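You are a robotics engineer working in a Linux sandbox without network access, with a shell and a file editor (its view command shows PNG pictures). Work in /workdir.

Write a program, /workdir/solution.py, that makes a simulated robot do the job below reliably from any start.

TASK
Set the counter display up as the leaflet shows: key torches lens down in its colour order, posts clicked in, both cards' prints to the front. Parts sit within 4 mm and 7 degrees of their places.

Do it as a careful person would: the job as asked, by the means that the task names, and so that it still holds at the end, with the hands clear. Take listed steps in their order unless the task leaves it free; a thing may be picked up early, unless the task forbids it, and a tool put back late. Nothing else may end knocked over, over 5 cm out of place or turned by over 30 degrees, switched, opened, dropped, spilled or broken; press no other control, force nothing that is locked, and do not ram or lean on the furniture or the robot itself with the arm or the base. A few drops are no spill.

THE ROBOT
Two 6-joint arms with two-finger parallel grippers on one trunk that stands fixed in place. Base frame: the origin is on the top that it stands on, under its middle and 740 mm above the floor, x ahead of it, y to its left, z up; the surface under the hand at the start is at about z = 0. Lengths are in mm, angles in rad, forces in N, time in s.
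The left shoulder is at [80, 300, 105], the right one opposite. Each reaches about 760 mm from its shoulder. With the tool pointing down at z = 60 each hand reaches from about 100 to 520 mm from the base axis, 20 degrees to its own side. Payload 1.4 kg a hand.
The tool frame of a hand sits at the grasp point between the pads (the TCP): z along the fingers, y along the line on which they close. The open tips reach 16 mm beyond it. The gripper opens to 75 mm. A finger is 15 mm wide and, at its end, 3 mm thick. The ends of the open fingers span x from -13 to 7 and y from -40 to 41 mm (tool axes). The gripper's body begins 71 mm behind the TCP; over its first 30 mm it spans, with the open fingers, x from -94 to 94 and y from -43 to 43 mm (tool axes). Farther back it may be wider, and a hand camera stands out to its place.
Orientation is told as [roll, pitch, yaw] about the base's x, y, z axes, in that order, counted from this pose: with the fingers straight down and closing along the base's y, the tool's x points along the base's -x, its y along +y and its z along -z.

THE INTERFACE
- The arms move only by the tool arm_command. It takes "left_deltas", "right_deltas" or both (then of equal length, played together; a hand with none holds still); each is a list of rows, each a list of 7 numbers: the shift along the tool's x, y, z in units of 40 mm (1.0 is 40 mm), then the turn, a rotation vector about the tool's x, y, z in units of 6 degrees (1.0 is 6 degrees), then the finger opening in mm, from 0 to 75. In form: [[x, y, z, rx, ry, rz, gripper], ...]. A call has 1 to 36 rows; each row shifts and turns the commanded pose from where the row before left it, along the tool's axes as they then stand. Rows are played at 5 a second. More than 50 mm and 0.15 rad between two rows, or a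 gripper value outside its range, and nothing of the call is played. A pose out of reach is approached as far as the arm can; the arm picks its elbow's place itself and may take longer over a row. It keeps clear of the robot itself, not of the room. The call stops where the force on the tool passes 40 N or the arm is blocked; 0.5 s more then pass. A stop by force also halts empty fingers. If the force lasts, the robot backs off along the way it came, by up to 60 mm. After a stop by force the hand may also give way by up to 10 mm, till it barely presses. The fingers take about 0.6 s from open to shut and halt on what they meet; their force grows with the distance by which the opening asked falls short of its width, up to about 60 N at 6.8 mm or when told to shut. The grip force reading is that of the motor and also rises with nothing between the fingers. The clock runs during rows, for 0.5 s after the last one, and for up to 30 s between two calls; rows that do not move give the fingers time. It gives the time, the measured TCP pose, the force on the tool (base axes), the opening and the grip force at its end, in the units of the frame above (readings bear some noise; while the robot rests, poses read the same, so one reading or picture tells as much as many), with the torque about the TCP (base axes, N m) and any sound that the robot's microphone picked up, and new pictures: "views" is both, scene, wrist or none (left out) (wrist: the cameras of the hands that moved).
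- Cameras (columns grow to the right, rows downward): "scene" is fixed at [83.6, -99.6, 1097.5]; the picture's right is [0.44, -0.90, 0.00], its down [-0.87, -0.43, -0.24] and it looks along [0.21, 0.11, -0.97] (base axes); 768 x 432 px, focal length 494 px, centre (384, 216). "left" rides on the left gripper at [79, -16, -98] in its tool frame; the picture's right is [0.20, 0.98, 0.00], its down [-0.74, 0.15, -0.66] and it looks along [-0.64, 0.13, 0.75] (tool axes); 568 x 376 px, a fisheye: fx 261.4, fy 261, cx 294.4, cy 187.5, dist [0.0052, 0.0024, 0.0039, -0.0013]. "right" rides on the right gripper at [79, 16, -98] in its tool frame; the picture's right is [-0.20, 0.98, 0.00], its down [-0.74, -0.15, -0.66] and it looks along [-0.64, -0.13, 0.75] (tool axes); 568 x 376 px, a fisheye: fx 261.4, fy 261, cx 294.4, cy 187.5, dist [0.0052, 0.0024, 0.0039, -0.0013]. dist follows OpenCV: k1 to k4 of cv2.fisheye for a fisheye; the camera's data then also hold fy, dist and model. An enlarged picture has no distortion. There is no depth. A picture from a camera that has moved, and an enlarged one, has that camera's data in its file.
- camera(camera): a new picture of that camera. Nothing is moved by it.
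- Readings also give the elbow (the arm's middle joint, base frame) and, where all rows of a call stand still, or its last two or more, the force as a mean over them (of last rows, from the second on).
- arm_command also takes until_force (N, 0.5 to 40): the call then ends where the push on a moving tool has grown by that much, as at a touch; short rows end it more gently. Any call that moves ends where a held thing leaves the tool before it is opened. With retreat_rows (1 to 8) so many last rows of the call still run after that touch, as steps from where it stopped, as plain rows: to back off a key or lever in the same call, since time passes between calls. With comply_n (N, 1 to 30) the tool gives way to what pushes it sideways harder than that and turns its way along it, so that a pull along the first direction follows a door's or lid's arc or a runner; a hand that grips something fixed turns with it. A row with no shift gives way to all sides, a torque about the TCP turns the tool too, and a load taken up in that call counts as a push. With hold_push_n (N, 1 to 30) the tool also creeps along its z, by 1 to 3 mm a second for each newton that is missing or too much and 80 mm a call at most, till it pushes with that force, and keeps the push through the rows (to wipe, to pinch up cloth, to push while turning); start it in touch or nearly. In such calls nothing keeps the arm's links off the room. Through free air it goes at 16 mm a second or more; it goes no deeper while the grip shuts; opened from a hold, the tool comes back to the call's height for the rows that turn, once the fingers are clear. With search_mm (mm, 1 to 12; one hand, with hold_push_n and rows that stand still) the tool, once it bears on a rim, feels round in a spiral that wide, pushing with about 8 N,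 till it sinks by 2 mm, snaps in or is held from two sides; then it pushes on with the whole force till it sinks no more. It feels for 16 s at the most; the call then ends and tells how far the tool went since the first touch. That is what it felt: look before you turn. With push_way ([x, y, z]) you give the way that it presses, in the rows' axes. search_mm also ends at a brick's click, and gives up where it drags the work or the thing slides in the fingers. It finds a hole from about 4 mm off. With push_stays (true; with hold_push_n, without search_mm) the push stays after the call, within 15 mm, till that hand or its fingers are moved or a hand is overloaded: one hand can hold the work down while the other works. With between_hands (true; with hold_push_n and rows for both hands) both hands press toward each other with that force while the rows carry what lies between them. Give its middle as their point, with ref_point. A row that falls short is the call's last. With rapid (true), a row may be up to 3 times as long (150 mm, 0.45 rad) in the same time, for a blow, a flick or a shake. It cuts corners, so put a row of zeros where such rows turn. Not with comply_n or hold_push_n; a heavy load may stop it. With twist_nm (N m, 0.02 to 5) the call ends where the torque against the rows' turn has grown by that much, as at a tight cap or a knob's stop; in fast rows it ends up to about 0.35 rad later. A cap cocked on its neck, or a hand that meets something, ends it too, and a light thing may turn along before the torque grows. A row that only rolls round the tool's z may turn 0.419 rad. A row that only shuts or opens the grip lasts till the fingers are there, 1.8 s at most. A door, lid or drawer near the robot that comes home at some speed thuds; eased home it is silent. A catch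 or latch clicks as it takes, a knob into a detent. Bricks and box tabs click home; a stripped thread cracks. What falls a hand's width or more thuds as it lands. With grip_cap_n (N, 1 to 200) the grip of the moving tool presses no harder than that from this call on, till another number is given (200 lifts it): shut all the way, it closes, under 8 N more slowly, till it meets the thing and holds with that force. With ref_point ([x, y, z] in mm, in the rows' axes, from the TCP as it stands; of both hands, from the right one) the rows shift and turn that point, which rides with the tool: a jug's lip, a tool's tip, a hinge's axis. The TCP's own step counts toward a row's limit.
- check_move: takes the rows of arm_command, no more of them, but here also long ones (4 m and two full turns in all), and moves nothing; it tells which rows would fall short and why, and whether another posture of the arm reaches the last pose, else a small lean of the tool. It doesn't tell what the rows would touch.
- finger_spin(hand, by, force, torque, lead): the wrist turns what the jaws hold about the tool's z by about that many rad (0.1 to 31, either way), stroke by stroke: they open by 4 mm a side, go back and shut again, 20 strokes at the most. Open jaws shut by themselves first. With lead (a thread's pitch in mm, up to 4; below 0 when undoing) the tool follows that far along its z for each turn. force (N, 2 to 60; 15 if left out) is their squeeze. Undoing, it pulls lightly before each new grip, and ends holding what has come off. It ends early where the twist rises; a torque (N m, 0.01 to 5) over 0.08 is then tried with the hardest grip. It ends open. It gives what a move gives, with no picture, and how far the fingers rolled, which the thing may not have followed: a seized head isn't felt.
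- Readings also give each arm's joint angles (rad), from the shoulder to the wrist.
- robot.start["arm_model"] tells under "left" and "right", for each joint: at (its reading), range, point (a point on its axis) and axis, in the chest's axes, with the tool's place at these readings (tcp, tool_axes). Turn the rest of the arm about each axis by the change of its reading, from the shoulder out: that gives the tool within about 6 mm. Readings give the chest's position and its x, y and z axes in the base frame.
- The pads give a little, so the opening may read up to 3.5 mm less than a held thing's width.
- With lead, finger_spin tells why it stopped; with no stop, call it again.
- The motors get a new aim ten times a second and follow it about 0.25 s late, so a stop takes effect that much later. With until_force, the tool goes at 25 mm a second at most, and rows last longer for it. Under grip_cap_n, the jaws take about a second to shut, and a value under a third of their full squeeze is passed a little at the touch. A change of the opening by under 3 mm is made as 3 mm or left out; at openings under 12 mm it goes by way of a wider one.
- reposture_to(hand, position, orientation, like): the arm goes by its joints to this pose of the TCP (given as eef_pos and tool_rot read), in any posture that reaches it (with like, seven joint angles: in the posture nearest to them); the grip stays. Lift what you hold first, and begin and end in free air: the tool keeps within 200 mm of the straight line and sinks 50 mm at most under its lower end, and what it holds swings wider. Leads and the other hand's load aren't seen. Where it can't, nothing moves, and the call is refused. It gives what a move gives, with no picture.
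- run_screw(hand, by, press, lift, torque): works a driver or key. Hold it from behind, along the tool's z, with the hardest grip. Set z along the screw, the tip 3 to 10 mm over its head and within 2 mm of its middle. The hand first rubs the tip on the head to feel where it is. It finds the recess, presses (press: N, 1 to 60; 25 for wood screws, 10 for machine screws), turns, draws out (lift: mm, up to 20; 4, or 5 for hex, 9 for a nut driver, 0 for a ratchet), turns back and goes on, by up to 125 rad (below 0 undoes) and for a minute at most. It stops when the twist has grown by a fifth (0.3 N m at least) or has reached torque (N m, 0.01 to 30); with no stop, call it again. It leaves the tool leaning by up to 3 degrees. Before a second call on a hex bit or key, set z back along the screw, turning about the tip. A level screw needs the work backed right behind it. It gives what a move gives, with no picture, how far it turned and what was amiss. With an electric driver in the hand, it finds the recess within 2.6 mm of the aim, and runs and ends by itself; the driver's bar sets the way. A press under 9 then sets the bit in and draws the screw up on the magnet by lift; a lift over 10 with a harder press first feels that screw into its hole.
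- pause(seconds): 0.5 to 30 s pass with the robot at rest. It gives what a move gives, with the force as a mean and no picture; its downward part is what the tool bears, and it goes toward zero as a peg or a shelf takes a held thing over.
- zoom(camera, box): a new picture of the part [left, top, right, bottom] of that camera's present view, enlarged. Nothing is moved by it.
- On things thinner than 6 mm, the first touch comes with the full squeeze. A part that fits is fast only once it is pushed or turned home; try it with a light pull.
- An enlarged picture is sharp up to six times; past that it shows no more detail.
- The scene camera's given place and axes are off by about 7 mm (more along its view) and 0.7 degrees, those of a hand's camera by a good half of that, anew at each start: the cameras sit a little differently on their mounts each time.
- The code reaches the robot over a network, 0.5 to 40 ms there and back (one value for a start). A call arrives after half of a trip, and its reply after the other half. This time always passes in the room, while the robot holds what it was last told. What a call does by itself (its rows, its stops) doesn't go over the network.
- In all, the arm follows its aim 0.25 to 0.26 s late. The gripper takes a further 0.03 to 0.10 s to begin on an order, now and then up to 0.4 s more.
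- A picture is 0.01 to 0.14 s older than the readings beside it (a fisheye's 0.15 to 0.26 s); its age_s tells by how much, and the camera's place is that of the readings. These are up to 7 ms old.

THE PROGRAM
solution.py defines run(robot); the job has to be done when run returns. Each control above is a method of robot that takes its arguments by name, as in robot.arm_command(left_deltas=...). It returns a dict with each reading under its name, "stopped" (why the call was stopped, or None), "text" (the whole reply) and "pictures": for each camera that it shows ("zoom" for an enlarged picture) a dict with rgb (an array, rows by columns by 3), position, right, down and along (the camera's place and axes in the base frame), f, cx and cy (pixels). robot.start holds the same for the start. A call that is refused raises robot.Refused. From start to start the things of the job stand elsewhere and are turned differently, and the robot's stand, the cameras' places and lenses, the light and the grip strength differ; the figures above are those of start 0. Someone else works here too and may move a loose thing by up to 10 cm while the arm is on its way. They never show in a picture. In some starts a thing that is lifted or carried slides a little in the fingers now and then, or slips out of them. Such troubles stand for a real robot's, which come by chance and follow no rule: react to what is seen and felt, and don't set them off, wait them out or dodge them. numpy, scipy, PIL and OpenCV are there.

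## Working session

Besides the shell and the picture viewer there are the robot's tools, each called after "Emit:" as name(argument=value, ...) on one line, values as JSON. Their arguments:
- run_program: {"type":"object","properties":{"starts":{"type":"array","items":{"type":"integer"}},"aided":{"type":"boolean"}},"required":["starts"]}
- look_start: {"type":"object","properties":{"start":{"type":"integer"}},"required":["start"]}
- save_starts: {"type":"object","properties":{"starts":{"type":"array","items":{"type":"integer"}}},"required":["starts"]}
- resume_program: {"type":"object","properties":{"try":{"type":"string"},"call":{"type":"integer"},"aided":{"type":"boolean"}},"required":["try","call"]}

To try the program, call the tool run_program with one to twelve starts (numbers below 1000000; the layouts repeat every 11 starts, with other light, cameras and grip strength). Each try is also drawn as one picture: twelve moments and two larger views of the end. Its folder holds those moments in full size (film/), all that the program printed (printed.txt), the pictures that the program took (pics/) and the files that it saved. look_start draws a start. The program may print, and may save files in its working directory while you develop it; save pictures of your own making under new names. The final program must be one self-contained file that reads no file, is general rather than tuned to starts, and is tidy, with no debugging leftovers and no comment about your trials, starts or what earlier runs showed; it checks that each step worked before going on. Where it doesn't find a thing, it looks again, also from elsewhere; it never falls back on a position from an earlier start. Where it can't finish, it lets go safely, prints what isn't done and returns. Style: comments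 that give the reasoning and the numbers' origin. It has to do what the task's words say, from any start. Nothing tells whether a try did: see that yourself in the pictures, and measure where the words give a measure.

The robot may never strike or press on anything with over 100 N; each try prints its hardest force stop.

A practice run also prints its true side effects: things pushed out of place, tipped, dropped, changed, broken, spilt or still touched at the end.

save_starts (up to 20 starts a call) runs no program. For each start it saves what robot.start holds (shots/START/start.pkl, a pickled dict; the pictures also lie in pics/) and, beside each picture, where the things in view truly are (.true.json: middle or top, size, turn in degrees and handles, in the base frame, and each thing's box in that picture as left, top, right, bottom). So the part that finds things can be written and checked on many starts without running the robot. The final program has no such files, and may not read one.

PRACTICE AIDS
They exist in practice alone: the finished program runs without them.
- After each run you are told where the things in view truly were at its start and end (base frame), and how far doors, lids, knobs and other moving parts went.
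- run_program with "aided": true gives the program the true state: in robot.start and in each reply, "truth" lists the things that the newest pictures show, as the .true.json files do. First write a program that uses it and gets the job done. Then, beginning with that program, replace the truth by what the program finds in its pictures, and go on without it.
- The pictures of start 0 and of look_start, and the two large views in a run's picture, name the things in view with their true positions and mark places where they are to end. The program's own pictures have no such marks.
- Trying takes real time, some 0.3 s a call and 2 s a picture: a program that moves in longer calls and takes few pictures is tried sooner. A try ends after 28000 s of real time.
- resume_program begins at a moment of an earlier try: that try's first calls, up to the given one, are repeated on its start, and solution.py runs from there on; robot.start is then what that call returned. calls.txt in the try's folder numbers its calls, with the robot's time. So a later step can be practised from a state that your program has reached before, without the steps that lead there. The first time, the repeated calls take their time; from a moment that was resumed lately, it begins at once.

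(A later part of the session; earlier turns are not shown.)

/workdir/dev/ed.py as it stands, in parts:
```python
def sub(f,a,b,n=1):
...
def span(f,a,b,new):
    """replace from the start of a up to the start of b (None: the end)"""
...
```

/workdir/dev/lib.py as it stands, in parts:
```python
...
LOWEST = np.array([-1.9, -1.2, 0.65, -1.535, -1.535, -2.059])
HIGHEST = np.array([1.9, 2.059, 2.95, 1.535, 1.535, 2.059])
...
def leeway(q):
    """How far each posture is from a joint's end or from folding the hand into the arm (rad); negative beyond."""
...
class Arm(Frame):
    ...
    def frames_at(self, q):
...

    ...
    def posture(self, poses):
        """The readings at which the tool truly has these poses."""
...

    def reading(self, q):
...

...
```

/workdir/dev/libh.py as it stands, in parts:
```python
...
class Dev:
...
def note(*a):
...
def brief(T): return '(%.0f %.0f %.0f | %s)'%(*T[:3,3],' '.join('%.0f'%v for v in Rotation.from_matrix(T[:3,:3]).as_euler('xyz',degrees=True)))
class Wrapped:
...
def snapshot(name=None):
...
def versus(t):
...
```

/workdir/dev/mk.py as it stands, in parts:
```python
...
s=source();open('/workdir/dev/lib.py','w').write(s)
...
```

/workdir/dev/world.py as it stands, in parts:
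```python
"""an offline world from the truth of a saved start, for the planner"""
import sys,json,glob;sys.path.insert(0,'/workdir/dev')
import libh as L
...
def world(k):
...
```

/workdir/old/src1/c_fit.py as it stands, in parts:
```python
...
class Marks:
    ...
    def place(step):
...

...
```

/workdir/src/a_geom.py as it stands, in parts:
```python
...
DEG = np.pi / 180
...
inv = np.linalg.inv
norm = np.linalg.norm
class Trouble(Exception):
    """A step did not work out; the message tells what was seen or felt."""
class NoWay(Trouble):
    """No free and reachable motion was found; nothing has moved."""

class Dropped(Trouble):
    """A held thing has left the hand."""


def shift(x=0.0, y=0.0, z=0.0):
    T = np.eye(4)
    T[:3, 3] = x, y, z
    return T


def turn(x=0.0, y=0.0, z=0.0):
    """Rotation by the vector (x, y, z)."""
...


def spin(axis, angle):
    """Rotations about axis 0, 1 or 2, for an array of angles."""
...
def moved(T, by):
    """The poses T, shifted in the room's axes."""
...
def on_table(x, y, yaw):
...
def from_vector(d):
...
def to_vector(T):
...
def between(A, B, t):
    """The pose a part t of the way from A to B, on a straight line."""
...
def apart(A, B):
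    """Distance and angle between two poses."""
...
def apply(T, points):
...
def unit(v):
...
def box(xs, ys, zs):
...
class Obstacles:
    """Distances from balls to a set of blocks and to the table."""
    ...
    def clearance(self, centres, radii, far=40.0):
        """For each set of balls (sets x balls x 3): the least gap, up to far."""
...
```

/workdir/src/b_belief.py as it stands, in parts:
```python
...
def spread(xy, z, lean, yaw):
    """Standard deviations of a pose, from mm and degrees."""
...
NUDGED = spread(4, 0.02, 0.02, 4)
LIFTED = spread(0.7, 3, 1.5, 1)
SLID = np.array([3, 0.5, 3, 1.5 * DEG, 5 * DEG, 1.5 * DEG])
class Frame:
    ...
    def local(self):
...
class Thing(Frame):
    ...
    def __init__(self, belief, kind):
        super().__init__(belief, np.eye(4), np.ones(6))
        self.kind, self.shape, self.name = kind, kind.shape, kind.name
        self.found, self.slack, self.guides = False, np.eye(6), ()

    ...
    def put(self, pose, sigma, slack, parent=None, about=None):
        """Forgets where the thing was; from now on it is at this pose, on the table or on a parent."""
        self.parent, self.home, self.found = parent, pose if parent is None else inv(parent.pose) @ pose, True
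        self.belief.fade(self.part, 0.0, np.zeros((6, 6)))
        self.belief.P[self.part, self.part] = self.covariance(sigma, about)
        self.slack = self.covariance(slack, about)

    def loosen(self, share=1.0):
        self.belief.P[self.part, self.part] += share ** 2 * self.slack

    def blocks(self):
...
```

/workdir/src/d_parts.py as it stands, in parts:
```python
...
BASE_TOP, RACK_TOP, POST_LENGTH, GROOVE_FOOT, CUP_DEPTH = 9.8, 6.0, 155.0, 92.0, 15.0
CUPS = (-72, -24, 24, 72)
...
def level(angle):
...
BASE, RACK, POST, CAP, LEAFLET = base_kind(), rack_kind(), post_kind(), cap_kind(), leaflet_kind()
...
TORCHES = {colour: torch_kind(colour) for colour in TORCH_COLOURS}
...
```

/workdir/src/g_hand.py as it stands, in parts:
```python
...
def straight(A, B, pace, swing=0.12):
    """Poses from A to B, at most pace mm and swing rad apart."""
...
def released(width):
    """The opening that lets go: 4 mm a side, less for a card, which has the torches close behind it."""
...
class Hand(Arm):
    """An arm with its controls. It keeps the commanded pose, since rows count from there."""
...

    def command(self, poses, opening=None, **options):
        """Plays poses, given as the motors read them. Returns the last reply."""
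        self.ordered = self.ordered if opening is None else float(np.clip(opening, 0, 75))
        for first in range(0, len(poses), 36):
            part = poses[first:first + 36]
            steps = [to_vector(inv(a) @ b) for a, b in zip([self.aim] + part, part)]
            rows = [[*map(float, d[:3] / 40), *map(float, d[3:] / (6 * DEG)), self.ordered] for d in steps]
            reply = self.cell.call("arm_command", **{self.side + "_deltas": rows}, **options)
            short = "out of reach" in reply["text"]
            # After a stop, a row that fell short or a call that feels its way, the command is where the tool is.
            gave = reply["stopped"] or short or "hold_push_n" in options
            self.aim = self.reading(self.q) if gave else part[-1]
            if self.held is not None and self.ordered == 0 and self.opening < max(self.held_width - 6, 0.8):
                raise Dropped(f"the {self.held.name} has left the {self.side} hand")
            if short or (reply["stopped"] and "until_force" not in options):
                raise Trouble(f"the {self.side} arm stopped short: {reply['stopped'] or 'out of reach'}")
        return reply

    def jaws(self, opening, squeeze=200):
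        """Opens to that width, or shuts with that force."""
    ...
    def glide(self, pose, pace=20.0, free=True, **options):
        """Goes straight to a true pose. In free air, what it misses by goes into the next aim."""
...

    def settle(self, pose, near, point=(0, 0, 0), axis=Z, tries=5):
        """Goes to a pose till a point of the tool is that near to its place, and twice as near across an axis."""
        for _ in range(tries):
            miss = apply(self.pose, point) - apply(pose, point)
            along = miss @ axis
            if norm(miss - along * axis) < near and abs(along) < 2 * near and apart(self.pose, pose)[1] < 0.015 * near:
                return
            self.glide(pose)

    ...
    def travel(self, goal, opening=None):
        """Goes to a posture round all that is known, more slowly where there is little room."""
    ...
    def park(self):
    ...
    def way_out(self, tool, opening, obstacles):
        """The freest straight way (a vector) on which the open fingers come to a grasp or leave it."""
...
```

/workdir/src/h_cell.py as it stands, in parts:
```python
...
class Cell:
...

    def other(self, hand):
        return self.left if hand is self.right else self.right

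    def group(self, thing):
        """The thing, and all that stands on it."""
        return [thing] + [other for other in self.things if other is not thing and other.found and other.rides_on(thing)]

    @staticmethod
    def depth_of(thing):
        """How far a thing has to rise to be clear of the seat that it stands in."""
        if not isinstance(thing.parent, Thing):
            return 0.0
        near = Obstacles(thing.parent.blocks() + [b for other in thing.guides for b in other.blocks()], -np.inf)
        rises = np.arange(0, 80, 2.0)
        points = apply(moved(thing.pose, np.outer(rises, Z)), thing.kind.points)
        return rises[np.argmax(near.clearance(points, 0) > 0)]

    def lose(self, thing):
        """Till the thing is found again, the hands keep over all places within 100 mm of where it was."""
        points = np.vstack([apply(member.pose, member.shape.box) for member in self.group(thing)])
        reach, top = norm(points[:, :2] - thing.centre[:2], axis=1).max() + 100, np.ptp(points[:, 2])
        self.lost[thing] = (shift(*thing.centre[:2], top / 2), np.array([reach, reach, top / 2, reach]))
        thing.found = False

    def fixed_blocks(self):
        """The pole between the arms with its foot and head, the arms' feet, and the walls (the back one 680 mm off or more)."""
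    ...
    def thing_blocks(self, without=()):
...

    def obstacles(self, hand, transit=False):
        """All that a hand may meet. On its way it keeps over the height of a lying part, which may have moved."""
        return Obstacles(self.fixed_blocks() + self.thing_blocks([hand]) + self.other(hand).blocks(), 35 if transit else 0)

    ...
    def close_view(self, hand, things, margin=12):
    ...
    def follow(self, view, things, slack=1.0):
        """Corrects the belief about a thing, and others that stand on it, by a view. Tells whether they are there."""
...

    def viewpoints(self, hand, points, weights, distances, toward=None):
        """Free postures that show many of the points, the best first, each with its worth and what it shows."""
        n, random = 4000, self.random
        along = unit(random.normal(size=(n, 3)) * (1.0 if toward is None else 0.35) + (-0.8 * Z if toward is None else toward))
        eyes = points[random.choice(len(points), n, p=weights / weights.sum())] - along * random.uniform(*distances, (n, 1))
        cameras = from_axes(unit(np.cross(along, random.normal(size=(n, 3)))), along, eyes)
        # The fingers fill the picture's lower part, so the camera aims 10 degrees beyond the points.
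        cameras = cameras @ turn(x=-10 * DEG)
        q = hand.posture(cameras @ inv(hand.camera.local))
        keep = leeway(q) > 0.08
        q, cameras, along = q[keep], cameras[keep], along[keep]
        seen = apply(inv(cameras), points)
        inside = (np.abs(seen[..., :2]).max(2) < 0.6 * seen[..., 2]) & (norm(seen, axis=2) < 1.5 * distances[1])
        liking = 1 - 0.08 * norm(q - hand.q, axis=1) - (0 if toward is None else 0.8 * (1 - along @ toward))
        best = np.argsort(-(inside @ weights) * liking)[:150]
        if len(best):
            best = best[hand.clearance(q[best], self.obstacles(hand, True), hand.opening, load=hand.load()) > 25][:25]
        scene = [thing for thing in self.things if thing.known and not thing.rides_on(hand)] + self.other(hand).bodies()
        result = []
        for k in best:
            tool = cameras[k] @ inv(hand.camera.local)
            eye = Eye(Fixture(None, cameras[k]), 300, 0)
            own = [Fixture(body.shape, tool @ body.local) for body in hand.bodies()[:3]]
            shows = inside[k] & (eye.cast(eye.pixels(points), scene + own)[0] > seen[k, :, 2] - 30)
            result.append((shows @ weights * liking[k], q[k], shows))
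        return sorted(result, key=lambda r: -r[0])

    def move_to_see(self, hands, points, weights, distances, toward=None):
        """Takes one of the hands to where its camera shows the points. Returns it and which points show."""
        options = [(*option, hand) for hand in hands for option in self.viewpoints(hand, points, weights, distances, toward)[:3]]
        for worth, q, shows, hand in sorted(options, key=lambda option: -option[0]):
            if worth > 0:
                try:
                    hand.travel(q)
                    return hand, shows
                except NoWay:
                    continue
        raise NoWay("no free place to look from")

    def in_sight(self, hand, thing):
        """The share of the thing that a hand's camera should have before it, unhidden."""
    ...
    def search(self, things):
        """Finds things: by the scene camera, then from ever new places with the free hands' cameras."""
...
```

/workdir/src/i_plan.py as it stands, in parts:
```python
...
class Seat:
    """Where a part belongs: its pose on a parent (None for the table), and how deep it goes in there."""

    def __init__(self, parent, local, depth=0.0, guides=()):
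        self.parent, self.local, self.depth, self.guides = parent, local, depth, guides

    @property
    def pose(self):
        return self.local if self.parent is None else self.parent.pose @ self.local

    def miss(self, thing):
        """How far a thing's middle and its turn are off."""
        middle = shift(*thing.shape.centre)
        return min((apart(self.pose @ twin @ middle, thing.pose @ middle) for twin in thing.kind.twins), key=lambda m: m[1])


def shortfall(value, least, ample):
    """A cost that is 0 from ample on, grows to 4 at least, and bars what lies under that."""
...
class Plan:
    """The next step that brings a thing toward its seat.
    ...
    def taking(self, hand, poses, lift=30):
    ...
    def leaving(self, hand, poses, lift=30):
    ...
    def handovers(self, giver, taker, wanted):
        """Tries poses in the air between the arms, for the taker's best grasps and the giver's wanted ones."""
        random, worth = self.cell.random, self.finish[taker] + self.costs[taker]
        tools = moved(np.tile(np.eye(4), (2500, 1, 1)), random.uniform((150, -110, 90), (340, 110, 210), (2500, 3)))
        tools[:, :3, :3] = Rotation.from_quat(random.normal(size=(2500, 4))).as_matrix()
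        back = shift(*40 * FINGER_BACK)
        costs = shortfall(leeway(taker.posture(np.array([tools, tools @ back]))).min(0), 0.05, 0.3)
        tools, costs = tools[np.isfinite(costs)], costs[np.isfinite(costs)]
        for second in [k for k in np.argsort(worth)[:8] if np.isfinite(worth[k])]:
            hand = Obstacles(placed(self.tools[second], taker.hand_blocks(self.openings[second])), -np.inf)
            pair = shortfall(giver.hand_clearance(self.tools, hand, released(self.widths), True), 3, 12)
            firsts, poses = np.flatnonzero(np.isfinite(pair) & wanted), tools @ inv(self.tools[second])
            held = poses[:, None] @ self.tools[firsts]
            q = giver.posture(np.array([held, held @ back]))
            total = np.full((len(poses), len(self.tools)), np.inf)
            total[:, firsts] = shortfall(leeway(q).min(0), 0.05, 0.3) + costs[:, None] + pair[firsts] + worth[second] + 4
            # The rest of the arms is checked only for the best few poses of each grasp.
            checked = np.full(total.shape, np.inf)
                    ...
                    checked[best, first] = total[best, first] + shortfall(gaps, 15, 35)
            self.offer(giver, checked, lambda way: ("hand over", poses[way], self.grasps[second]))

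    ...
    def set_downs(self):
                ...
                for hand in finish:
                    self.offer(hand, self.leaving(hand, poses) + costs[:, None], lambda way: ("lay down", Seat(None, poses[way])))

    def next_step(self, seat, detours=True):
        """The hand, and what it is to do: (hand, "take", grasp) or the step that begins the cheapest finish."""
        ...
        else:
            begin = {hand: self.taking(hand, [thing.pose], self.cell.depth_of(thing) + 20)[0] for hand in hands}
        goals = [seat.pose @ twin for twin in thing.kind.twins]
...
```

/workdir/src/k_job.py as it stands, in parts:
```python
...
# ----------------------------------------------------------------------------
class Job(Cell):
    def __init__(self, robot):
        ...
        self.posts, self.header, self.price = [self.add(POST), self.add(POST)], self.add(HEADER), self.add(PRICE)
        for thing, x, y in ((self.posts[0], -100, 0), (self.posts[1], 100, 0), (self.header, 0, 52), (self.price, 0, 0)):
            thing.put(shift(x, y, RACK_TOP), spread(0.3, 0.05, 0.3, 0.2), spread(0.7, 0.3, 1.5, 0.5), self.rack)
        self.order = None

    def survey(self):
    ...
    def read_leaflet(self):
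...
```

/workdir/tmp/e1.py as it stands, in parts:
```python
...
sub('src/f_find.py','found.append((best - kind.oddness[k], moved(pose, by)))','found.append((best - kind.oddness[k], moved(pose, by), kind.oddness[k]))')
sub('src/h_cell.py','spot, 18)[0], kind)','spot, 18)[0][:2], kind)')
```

```bash
cd /workdir; python3 - <<'EOF'
import sys;sys.path.insert(0,'/workdir/dev')
from ed import *
span('src/h_cell.py','    @staticmethod\n    def depth_of','    def lose(self','')
sub('src/b_belief.py','self.found, self.slack, self.guides = False, np.eye(6), ()','self.found, self.slack, self.seat = False, np.eye(6), None')
sub('src/b_belief.py','''        self.parent, self.home, self.found = parent, pose if parent is None else inv(parent.pose) @ pose, True
''','''        self.parent, self.home = parent, pose if parent is None else inv(parent.pose) @ pose
        self.found, self.seat = True, None
''')
sub('src/b_belief.py','''    def loosen(self, share=1.0):
        self.belief.P[self.part, self.part] += share ** 2 * self.slack
''','''    @property
    def stack(self):
        """The thing and all that it stands on, the lowest first."""
        return (self.parent.stack if isinstance(self.parent, Thing) else []) + [self]
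''')
sub('src/i_plan.py','self.cell.depth_of(thing) + 20','thing.seat.depth + 15 if thing.seat else 30')
sub('src/h_cell.py','def viewpoints(self, hand, points, weights, distances, toward=None):','def viewpoints(self, hand, points, weights, distances, toward, avoid):')
sub('src/h_cell.py','self.obstacles(hand, True), hand.opening','self.obstacles(hand, True, avoid), hand.opening')
sub('src/h_cell.py','def move_to_see(self, hands, points, weights, distances, toward=None):','def move_to_see(self, hands, points, weights, distances, toward=None, avoid=()):')
sub('src/h_cell.py','distances, toward)[:3]','distances, toward, avoid)[:3]')
sub('src/h_cell.py','def obstacles(self, hand, transit=False):','def obstacles(self, hand, transit=False, more=()):')
sub('src/h_cell.py','self.other(hand).blocks(), 35 if transit else 0)','self.other(hand).blocks() + list(more), 35 if transit else 0)')
EOF
cat > src/j_skill.py <<'EOF'
# ----------------------------------------------------------------------------
# Taking, handing over and setting in
# ----------------------------------------------------------------------------
class Worker(Cell):
    def confirm(self, hand, thing):
        """Looks whether a thing, and what it stands on, is still where the plan has it."""
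        loose, before = thing.stack[0], thing.pose
        if self.in_sight(hand, loose) > 0.15:
            group = [member for member in self.group(loose) if not member.shape.smooth or member is loose]
            view = self.close_view(hand, group, 20)
            if not (self.follow(view, group) or self.follow(view, group, 2.5)):
                if loose.parent is None:
                    self.lose(loose)
                raise Trouble(f"the {loose.name} is not where it was")
        distance, angle = apart(before, thing.pose)
        if distance > 15 or angle > 12 * DEG:
            raise Trouble(f"the {loose.name} has moved")

    def look_in_hand(self, hand, eye=None):
        view = self.close_view(eye or hand, [hand.held])
        return self.follow(view, [hand.held]) or self.follow(view, [hand.held], 3)

    def grip(self, hand, thing, grasp):
        """Comes to a grasp in stages, with a look at each, and shuts the fingers on the thing."""
        tool, width, opening, _ = grasp
        way = hand.way_out(thing.pose @ tool, opening, self.obstacles(hand))
        hand.travel(hand.posture(moved(thing.pose @ tool, way)), opening)
        self.confirm(hand, thing)
        hand.settle(moved(thing.pose @ tool, 0.5 * way), 1.5)
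        view = self.close_view(hand, [thing])
        if not self.follow(view, thing.stack):
            self.confirm(hand, thing)
        if len(thing.stack) > 1:
            self.follow(view, [thing])
        hand.settle(thing.pose @ tool, 0.8, tries=4)
        slip = to_vector(inv(hand.pose) @ thing.pose @ tool)
        hand.jaws(0, thing.kind.squeeze)
        # The pads give, so the opening reads up to 3.5 mm under the width.
        if not max(width - 5, 0.6) < hand.opening < width + 2.5:
            missed = hand.opening
            hand.jaws(opening)
            hand.glide(moved(hand.pose, way))
            raise Trouble(f"the fingers shut to {missed:.0f} mm on the {thing.name}, not to {width:.0f} mm")
        # The pads have centred the thing and turned it flat against them.
        thing.put(hand.pose @ from_vector(slip * (1, 0, 1, 0, 1, 0)) @ inv(tool), SLID / 2, SLID, hand, hand.pose)
        hand.held, hand.held_width = thing, hand.opening

    def take(self, hand, thing, grasp):
        rise = thing.seat.depth + 15 if thing.seat else 30
        self.grip(hand, thing, grasp)
        hand.glide(moved(hand.pose, rise * Z), pace=8)
        self.look_in_hand(hand)

    def let_go(self, hand):
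        """Opens and draws back. The command is first set to where the hand is, so that it does not spring."""
        opening = released(hand.held_width + 1)
        hand.held = None
        hand.glide(hand.pose, free=False)
        hand.jaws(opening)
        hand.glide(moved(hand.pose, hand.way_out(hand.pose, opening, self.obstacles(hand))), pace=10)

    def hand_over(self, giver, pose, grasp):
        thing = giver.held
        giver.travel(giver.posture(pose @ inv(thing.local)))
        self.look_in_hand(giver)
        giver.settle(pose @ inv(thing.local), 2)
        taker = self.other(giver)
        self.grip(taker, thing, grasp)
        self.let_go(giver)
        self.look_in_hand(taker)

    def second_eye(self, hand, points, final):
        """Brings the other hand's camera to look across the way of this one's, which judges depth poorly."""
        helper, middle = self.other(hand), points.mean(0)
        across = unit(np.cross(middle - hand.camera.pose[:3, 3], Z))
        toward = unit(across * np.sign(across @ (middle - helper.local[:3, 3])) - 0.6 * Z)
        try:
            return [self.move_to_see([helper], points, np.ones(len(points)), (190, 320), toward, hand.blocks(final))[0]]
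        except NoWay:
            return []

    def sight(self, eyes, thing, seat, points):
        """Pictures that show a thing and its seat together. Tells whether the thing was made out in one."""
        seen = False
        for eye in eyes:
            view = self.view(eye, np.vstack([points, apply(thing.pose, thing.shape.box)]))
            self.follow(view, seat.parent.stack + list(seat.guides))
            seen |= self.follow(view, [thing]) or self.follow(view, [thing], 3)
        return seen

    def lower(self, hand, seat, twin, eyes, points):
        """Lines the held thing up over the seat's mouth and lowers it. Tells whether it went all the way down."""
        thing = hand.held

        def tool(height, aside=np.zeros(3)):
            return moved(seat.pose @ shift(z=height) @ twin @ inv(thing.local), aside)

        def down():
            return (inv(seat.pose) @ thing.pose)[2, 3] < 1.3

        for gap, near in ((6, 1.2), (3, 0.6)):
            hand.settle(tool(seat.depth + gap), near, thing.local[:3, 3])
            if not self.sight(eyes, thing, seat, points):
                raise Trouble(f"the {thing.name} can't be made out in the hand")
        hand.settle(tool(seat.depth + 2), 0.5, thing.local[:3, 3])
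        for height in np.arange(seat.depth - 6, 0, -15):
            hand.glide(tool(height), pace=5, free=False)
            if (inv(seat.pose) @ thing.pose)[2, 3] > height + 5:
                return False
        # The soft arm presses with some 0.4 N for each mm of overshoot; a small circle helps the chamfers.
        for over, radius in ((2, 0), (5, 0), (5, 1.5)):
            for angle in range(0, 361 if radius else 1, 90):
                hand.glide(tool(-over, radius * level(angle)), pace=5, free=False)
                if down():
                    return True
        return False

    def set_in(self, hand, seat, twin):
        thing = hand.held
        hovers = hand.posture(moved(seat.pose @ twin @ inv(thing.local), np.outer(seat.depth + np.array([40, 30, 20, 12]), Z)))
        hand.travel(hovers[np.minimum(leeway(hovers), 0.08).argmax()])
        self.confirm(hand, seat.parent)
        self.look_in_hand(hand)
        (x, y, _), top = thing.shape.box[-1], seat.depth
        points = apply(seat.pose, box((-x - 12, x + 12), (-y - 12, y + 12), (top - 5, top + 15)))
        hand.settle(seat.pose @ shift(z=top + 10) @ twin @ inv(thing.local), 2, thing.local[:3, 3])
        eyes = self.second_eye(hand, points, hand.posture(seat.pose @ twin @ inv(thing.local))) + [hand]
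        for _ in range(3):
            if self.lower(hand, seat, twin, eyes, points):
                break
            hand.glide(seat.pose @ shift(z=top + 6) @ twin @ inv(thing.local), pace=6, free=False)
        else:
            raise Trouble(f"the {thing.name} does not go into its seat")
        if thing.kind is POST:
            self.press_home(hand)
        thing.put(between(thing.pose @ twin, seat.pose, 0.7), LIFTED / 2, LIFTED, seat.parent)
        thing.seat = seat
        self.let_go(hand)
        if not self.sight(eyes, thing, seat, points):
            self.lose(thing)
            raise Trouble(f"the {thing.name} is not seen in its seat")

    def press_home(self, hand):
        pass

    def lay_down(self, hand, pose):
        thing = hand.held
        hand.travel(hand.posture(moved(pose @ inv(thing.local), 35 * Z)))
        self.look_in_hand(hand)
        hand.settle(moved(pose @ inv(thing.local), 6 * Z), 1.5)
        self.put_down(hand, pose)

    def put_down(self, hand, pose):
        thing = hand.held
        hand.glide(moved(pose @ inv(thing.local), -2.5 * Z), pace=4, free=False)
        off = thing.pose @ inv(pose)
        at = moved(turn(z=np.arctan2(off[1, 0], off[0, 0])) @ pose, np.zeros(3))
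        at[:2, 3] = thing.pose[:2, 3]
        thing.put(at, NUDGED, NUDGED)
        self.let_go(hand)
        self.confirm(hand, thing)

    def recover(self, trouble):
        """After a trouble: a hand that has lost its load forgets it, and the thing is sought round that place."""
        print(f"{trouble}; trying again")
        for hand in self.hands.values():
            if hand.held is not None and hand.emptied():
                thing, hand.held = hand.held, None
                thing.put(thing.pose, NUDGED, NUDGED)
                self.lose(thing)

    def bring(self, thing, seat):
        """Takes one planned step after another, till the thing is seen to sit in its seat."""
        troubles = 0
        for _ in range(30):
            try:
                self.search([part.stack[0] for part in (thing, seat.parent)])
                distance, angle = seat.miss(thing)
                if thing.seat is seat and distance < 2.5 and angle < 5 * DEG:
                    return
                hand, step, *details = Plan(self, thing, 0.7 * troubles).next_step(seat)
                if step == "take":
                    self.take(hand, thing, *details)
                else:
                    {"set in": self.set_in, "hand over": self.hand_over, "lay down": self.lay_down}[step](hand, *details)
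            except Trouble as trouble:
                troubles += 1
                self.recover(trouble)
                if troubles > 10:
                    break
        raise Trouble(f"the {thing.name} could not be brought to its place")

    def level_way(self, hand, thing, tool, start, goal):
        """Poses by which a tray goes from one place to another: sliding if nothing is in the way, else low over it."""
        obstacles = Obstacles(self.fixed_blocks() + self.thing_blocks([thing]), -np.inf)
        line = hand.frames_at(np.linspace(*hand.posture(np.array([start, goal]) @ tool), 25))[6] @ inv(tool)
        flat = moved(spin(2, np.arctan2(line[:, 1, 0], line[:, 0, 0])), line[:, :3, 3] * (1, 1, 0))
        for height in (0, 45, 70):
            q = hand.posture(moved(flat @ tool, height * Z))
            if leeway(q).min() > 0.02 and hand.clearance(q, obstacles, 20, load=apply(inv(tool), thing.kind.points)).min() > 8 + height / 6:
                return height, flat
        return None

    def relocate(self, thing, poses, costs):
        """Moves the base or the rack to the cheapest of these poses that it can be brought to."""
        plan, options = Plan(self, thing), []
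        for hand in self.hands.values():
            total = plan.taking(hand, [thing.pose]) + plan.leaving(hand, poses) + costs[:, None]
            for k in np.argsort(total.min(1))[:25]:
                grasp = plan.grasps[total[k].argmin()]
                way = np.isfinite(total[k].min()) and self.level_way(hand, thing, grasp[0], thing.pose, poses[k])
                if way:
                    options.append((total[k].min() + way[0] / 25, hand, grasp, poses[k], *way))
        if not options:
            raise NoWay(f"no way to move the {thing.name}")
        _, hand, grasp, goal, height, way = min(options, key=lambda option: option[0])
        other = self.other(hand)
        other.park()
        self.grip(hand, thing, grasp)
        if height:
            hand.settle(moved(way[0] @ inv(thing.local), height * Z), 3, tries=3)
            self.look_in_hand(hand)
        q = hand.posture(moved(way @ inv(thing.local), (height + 1) * Z))
        hand.trace(q)
        hand.settle(moved(goal @ inv(thing.local), (height > 0) * 10 * Z), 4, tries=2)
        self.put_down(hand, goal)
        hand.droop[:] = 0
EOF
python3 - <<'EOF'
import sys;sys.path.insert(0,'/workdir/dev')
from ed import *
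sub('src/i_plan.py','("lay down", Seat(None, poses[way]))','("lay down", poses[way])')
sub('src/i_plan.py','''its pose on a parent (None for the table), and how deep it goes in there."""

    def __init__(self, parent, local, depth=0.0, guides=()):''','''its pose on a parent, how deep it goes in there, and other parts that guide it."""

    def __init__(self, parent, local, depth, guides=()):''')
sub('src/i_plan.py','return self.local if self.parent is None else self.parent.pose @ self.local','return self.parent.pose @ self.local')
sub('src/g_hand.py','''            if self.held is not None and self.ordered == 0 and self.opening < max(self.held_width - 6, 0.8):
                raise Dropped(''','''            if self.held is not None and self.emptied():
                raise Trouble(''')
sub('src/g_hand.py','''    def command(self''','''    def emptied(self):
        return self.opening < max(self.held_width - 8, 0.4 * self.held_width)

    def command(self''')
sub('src/g_hand.py','''    def settle(self''','''    def trace(self, postures):
        """Goes slowly through postures that lie close together."""
        poses = [self.aim]
        for pose in self.reading(np.clip(postures + self.droop, LOWEST, HIGHEST)):
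            poses += straight(poses[-1], pose, 15, 0.08)
        self.command(poses[1:])

    def settle(self''')
span('src/a_geom.py','class Dropped','def shift','')
sub('src/k_job.py','class Job(Cell):','class Job(Worker):')
span('src/k_job.py','        for thing, x, y in ((self.posts[0]','        self.order = None','''        for thing, x, y, depth in ((self.posts[0], -100, 0, 20), (self.posts[1], 100, 0, 20), (self.header, 0, 52, 14), (self.price, 0, 0, 10)):
            thing.put(shift(x, y, RACK_TOP), spread(0.3, 0.05, 0.3, 0.2), spread(0.7, 0.3, 1.5, 0.5), self.rack)
            thing.seat = Seat(self.rack, thing.home, depth)
''')
open('/workdir/src/k_job.py','a').write('''
    def base_costs(self, poses):
        """An arm reaches all seats well with the base 320 mm off and turned 65 degrees from facing it: the fingers
        have to lean along the header card to get high enough, and the wrist leans outward much better than aside."""
        foot = min((hand.local[:3, 3] for hand in self.hands.values()), key=lambda foot: norm(foot - self.rack.centre))
        out = poses[:, :3, 3] - foot
        inward = -np.sign(foot[1]) * np.arctan2(out[:, 1], out[:, 0]) / DEG
        facing = np.arccos((unit(out) * poses[:, :3, 1]).sum(1).clip(-1, 1)) / DEG
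        costs = ((norm(out, axis=1) - 320) / 40) ** 2 + ((facing - 65) / 12) ** 2 + ((inward - 22) / 25) ** 2
        # The hand needs room round the display, most of all toward the tall rack and leaflet.
        for things, least, ample in (([self.rack, self.leaflet], 25, 130), (self.things, 12, 55)):
            blocks = [b for thing in self.things if thing.known and thing is not self.base
                      and thing.stack[0] in things for b in thing.blocks()]
            costs += shortfall(Obstacles(blocks + self.fixed_blocks(), -np.inf).clearance(apply(poses, BASE.points), 0, ample), least, ample)
        return costs

    def place_base(self):
        for attempt in range(6):
            try:
                self.search([self.base])
                x, y, yaw = self.random.uniform((170, -450, 0), (460, 450, 2 * np.pi), (6000, 3)).T
                poses = moved(spin(2, yaw), np.c_[x, y, 0 * x])
                costs, now = self.base_costs(poses), self.base_costs(self.base.pose[None])[0]
                if now < costs.min() + 2.5 + 1.5 * attempt:
                    return
                best = np.argsort(costs)[:200]
                self.relocate(self.base, poses[best], costs[best])
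            except Trouble as trouble:
                self.recover(trouble)

    def set_steps(self):
        # The low one goes first: beside the tall one there would be no room for a finger.
        for step, y in ((self.low_step, -29.1), (self.tall_step, 20.9)):
            self.bring(step, Seat(self.base, shift(0, y, BASE_TOP), 4.9))

    def set_row(self, step, colours):
        deck = step.shape.box[-1, 2] - CUP_DEPTH
        for x, colour in zip(CUPS, colours):
            free = [torch for torch in self.torches if torch.kind is TORCHES[colour] and torch.seat is None]
            self.bring(min(free, key=lambda torch: norm(torch.centre - self.base.centre)), Seat(step, shift(x, 0, deck), CUP_DEPTH))
''')
EOF
cat > dev/x_all.py <<'EOF'
def traced(cls,names):
    for name in names:
        def wrap(f,name=name):
            def g(s,*a,**k):
                def show(v): return v.side if isinstance(v,Arm) else v.name if isinstance(v,Thing) else ''
                note('>',name,*filter(None,map(show,(s,)+a)))
                try: r=f(s,*a,**k)
                except Trouble as e: note('<',name,'TROUBLE',e);raise
                if name in('lower',): note('<',name,r)
                return r
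            return g
        setattr(cls,name,wrap(getattr(cls,name)))
traced(Worker,['take','grip','set_in','hand_over','lay_down','relocate','lower','let_go','second_eye','press_home']);traced(Hand,['park'])
_ns=Plan.next_step
def _next(s,seat,*a,**k):
    r=_ns(s,seat,*a,**k);note('PLAN',s.thing.name,r[0].side,r[1],'cost %.1f'%s.cost,'at',brief(s.thing.pose),brief(r[2][0]) if r[1]=='take' else '');return r
Plan.next_step=_next
_gl=Hand.glide
def _glide(s,pose,*a,**k):
    r=_gl(s,pose,*a,**k);d=to_vector(inv(pose)@s.pose);note('    glide',s.side,brief(pose),'miss',(s.pose[:3,3]-pose[:3,3]).round(1),'%.1f'%(norm(d[3:])/DEG),'F',r[s.side+'_contact_force'],'open',s.opening);return r
Hand.glide=_glide
_br=Worker.bring
def _bring(s,thing,seat):
    _br(s,thing,seat);d,a=seat.miss(thing);note('DONE',thing.name,'miss %.1f %.1f'%(d,a/DEG),versus(thing));snapshot('done%03d'%Dev.calls)
Worker.bring=_bring
def run(robot):
    c=Job(Wrapped(robot));Dev.cell=c
    try:
        c.survey();c.read_leaflet();note(c.order)
        for t in c.things: note(t.name,t.known,brief(t.pose),versus(t))
        snapshot('done%03d'%Dev.calls)
        c.place_base();snapshot('done%03d'%Dev.calls)
        c.set_steps()
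        c.set_row(c.tall_step,c.order[:2])
    except Exception: note(traceback.format_exc());print('exception')
    finally:
        for t in c.things: note(t.name,t.known,brief(t.pose),versus(t))
        snapshot('end')
EOF
python3 dev/mk.py dev/x_all.py; cat > tmp/p2.py <<'EOF'
import sys;sys.path.insert(0,'/workdir/dev')
from world import *
for k in map(int,sys.argv[1:]):
    c=world(k);t0=time.time();s=spread(.3,.02,.02,.3)
    def relocate(thing,poses,costs):
        def grip(hand,thing,grasp): raise KeyError(hand.side)
        c.grip=grip
        try: Job.relocate(c,thing,poses,costs)
        except KeyError as e:
            f=e.__traceback__.tb_next.tb_frame.f_locals;print(k,'move',thing.name,brief(thing.pose),'->',brief(f['goal']),e,'height',f['height'],'cost %.1f'%f['_'],'%.1f best %.1f'%(c.base_costs(f['goal'][None])[0],costs.min()));thing.put(f['goal'],s,NUDGED)
    c.relocate=relocate;c.place_base();print(' time',time.time()-t0)
    def bring(thing,seat):
        out=[]
        for i in range(7):
            t0=time.time();P=Plan(c,thing)
            try: hand,step,*d=P.next_step(seat)
            except NoWay as e: out.append('NOWAY');break
            out.append('%s %s %.1f (%.1fs)'%(hand.side[0],step,P.cost,time.time()-t0))
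            if step=='take': thing.put(thing.pose,s,SLID,hand);thing.home=inv(d[0][0]);hand.held,hand.held_width=thing,d[0][1]
            if step=='hand over': hand.held=None;hand=c.other(hand);thing.put(thing.pose,s,SLID,hand);thing.home=inv(d[1][0]);hand.held,hand.held_width=thing,d[1][1]
            if step=='lay down': hand.held=None;thing.put(d[0],s,NUDGED)
            if step=='set in': break
        for h in c.hands.values(): h.held=None
        thing.put(seat.pose,s,LIFTED,seat.parent);thing.seat=seat;print('  ',thing.name,', '.join(out),flush=True)
    c.bring=bring;c.set_steps()
    for t in c.torches:
        if not t.known: t.put(on_table(300,150,0)@t.kind.rests[0],s,NUDGED)
    c.set_row(c.tall_step,['green','purple','red','yellow']);c.set_row(c.low_step,['red','yellow','green','purple'])
    for t,x in zip(c.posts,(-100,100)): bring(t,Seat(c.base,shift(x,59.05,9.8),20.2))
    bring(c.header,Seat(c.base,shift(0,59.05,101.8),63))
    for t,p in zip(c.caps,c.posts):
        if t.known: bring(t,Seat(p,shift(0,0,143),12))
    bring(c.price,Seat(c.base,shift(0,-63.2,9.8),9.8))
EOF
cd tmp; (OMP_NUM_THREADS=1 python3 p2.py 0 2 > a.txt 2>&1 & OMP_NUM_THREADS=1 python3 p2.py 9 4 > b.txt 2>&1; wait); cat a.txt b.txt
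```

```text
0 move base (355 -84 0 | 0 0 93) -> (281 -90 0 | 0 0 20) 'right' height 0 cost 1.8 1.7 best 1.7
 time 2.4249956607818604
   low step r take 2.8 (0.1s), r set in 0.0 (0.1s)
   tall step r take 1.5 (0.2s), r set in 0.0 (0.1s)
   green torch l take 5.6 (3.7s), l hand over 4.9 (3.4s), r set in 0.0 (0.1s)
   purple torch l take 5.6 (4.4s), l hand over 4.9 (4.2s), r set in 0.0 (0.1s)
   red torch l take 5.7 (4.1s), l hand over 5.0 (4.7s), r set in 0.0 (0.1s)
   yellow torch l take 5.7 (4.3s), l hand over 4.9 (4.0s), r set in 0.0 (0.1s)
   red torch l take 6.0 (3.7s), l hand over 5.3 (3.8s), r set in 0.0 (0.1s)
   yellow torch l take 5.6 (4.0s), l hand over 4.9 (3.7s), r set in 0.0 (0.1s)
   green torch NOWAY
   purple torch NOWAY
   post r take 0.1 (0.1s), r set in 0.0 (0.1s)
   post r take 0.4 (0.1s), r set in 0.0 (0.1s)
   header card r take 0.3 (0.0s), r set in 0.1 (0.0s)
   cap r take 6.0 (0.1s), r set in 1.9 (0.0s)
   cap r take 3.5 (0.1s), r set in 0.0 (0.0s)
   price card r take 1.0 (0.0s), r set in 1.0 (0.0s)
2 move base (269 -273 0 | 0 0 -12) -> (339 -269 0 | 0 0 -11) 'right' height 0 cost 5.8 3.8 best 3.8
 time 1.7601053714752197
   low step r take 0.8 (0.1s), r set in 0.0 (0.1s)
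   tall step r take 0.0 (0.1s), r set in 0.0 (0.1s)
   green torch l take 5.6 (2.7s), l hand over 4.9 (2.4s), r set in 0.0 (0.1s)
   purple torch l take 5.7 (2.3s), l hand over 4.0 (2.2s), r set in 0.0 (0.1s)
   red torch l take 5.7 (2.4s), l hand over 5.0 (2.4s), r set in 0.0 (0.1s)
   yellow torch l take 5.7 (2.3s), l hand over 4.9 (2.3s), r set in 0.0 (0.1s)
   red torch l take 4.6 (2.3s), l hand over 4.0 (2.6s), r set in 0.0 (0.1s)
   yellow torch l take 5.6 (2.3s), l hand over 4.9 (2.4s), r set in 0.0 (0.1s)
   green torch l take 6.5 (2.3s), l hand over 4.9 (3.0s), r set in 0.0 (0.1s)
   purple torch l take 5.6 (2.2s), l hand over 4.9 (2.2s), r set in 0.0 (0.1s)
   post r take 0.4 (0.1s), r set in 0.1 (0.1s)
   post r take 2.0 (0.1s), r set in 1.1 (0.1s)
   header card NOWAY
   cap l take 10.8 (7.1s), l lay down 10.0 (7.1s), r take 3.5 (0.0s), r set in 0.0 (0.0s)
   cap r take 4.5 (0.1s), r set in 0.0 (0.0s)
   price card NOWAY
9 move base (385 217 0 | 0 0 -85) -> (220 53 0 | 0 0 29) 'left' height 45 cost 15.6 13.7 best 6.6
9 move base (220 53 0 | 0 0 29) -> (225 42 0 | 0 0 20) 'left' height 0 cost 13.9 13.8 best 6.6
9 move base (225 42 0 | 0 0 20) -> (253 78 0 | 0 0 39) 'right' height 0 cost 14.9 14.8 best 7.8
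9 move base (253 78 0 | 0 0 39) -> (254 62 0 | 0 0 35) 'left' height 0 cost 14.3 14.3 best 7.5
 time 5.993429660797119
   low step r take 0.8 (0.2s), r set in 0.0 (0.1s)
   tall step r take 0.0 (0.1s), r set in 0.0 (0.1s)
   green torch l take 6.0 (3.1s), l hand over 4.3 (3.0s), r set in 0.0 (0.1s)
   purple torch l take 5.7 (4.0s), l hand over 7.7 (3.7s), r set in 0.0 (0.1s)
   red torch l take 7.5 (4.2s), l hand over 7.2 (3.9s), r set in 0.0 (0.1s)
   yellow torch l take 9.4 (3.3s), l hand over 5.4 (3.3s), r set in 0.1 (0.1s)
   red torch l take 8.5 (4.4s), l hand over 9.6 (4.2s), r set in 0.0 (0.1s)
   yellow torch l take 7.2 (5.0s), l hand over 5.2 (5.0s), r set in 0.0 (0.1s)
   green torch l take 5.8 (5.4s), l hand over 8.1 (5.2s), r set in 0.0 (0.1s)
   purple torch l take 5.9 (5.0s), l hand over 7.5 (4.9s), r set in 2.2 (0.1s)
   post r take 0.4 (0.1s), r set in 0.0 (0.1s)
   post r take 2.9 (0.1s), r set in 0.0 (0.1s)
   header card NOWAY
   cap NOWAY
   cap l take 5.5 (0.0s), l set in 2.0 (0.0s)
   price card r take 4.3 (0.1s), r set in 1.0 (0.0s)
4 move base (182 107 0 | 0 0 83) -> (221 98 0 | 0 0 56) 'left' height 0 cost 16.9 16.9 best 11.8
 time 2.184019088745117
   low step l take 0.8 (0.2s), l set in 0.0 (0.1s)
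   tall step l take 0.0 (0.2s), l set in 0.0 (0.1s)
   green torch l take 5.6 (3.4s), l hand over 4.9 (3.5s), r set in 0.0 (0.1s)
   purple torch NOWAY
   red torch l take 9.4 (2.8s), l hand over 7.7 (2.6s), r set in 1.0 (0.1s)
   yellow torch l take 17.2 (7.2s), l lay down 17.4 (7.6s), r take 10.1 (1.0s), r hand over 7.7 (1.0s), l set in 0.3 (0.1s)
   red torch l take 6.0 (4.1s), l hand over 5.6 (4.0s), r set in 0.0 (0.1s)
   yellow torch l take 5.6 (4.3s), l hand over 5.2 (4.5s), r set in 0.0 (0.1s)
   green torch l take 7.1 (4.4s), l hand over 6.4 (4.3s), r set in 1.5 (0.1s)
   purple torch l take 14.9 (8.7s), l lay down 13.8 (9.5s), r take 8.8 (2.3s), r hand over 11.2 (2.2s), l set in 2.2 (0.1s)
   post r take 0.9 (0.1s), r set in 0.5 (0.1s)
   post r take 9.6 (2.7s), r hand over 7.2 (2.7s), l set in 2.7 (0.0s)
   header card NOWAY
   cap NOWAY
   cap l take 40.8 (15.0s), l lay down 38.4 (13.0s), r take 30.4 (11.8s), r hand over 31.0 (12.6s), l lay down 48.0 (13.5s), l take 28.2 (11.1s), l hand over 8.6 (0.5s)
   price card r take 1.5 (0.0s), r set in 1.0 (0.0s)
```

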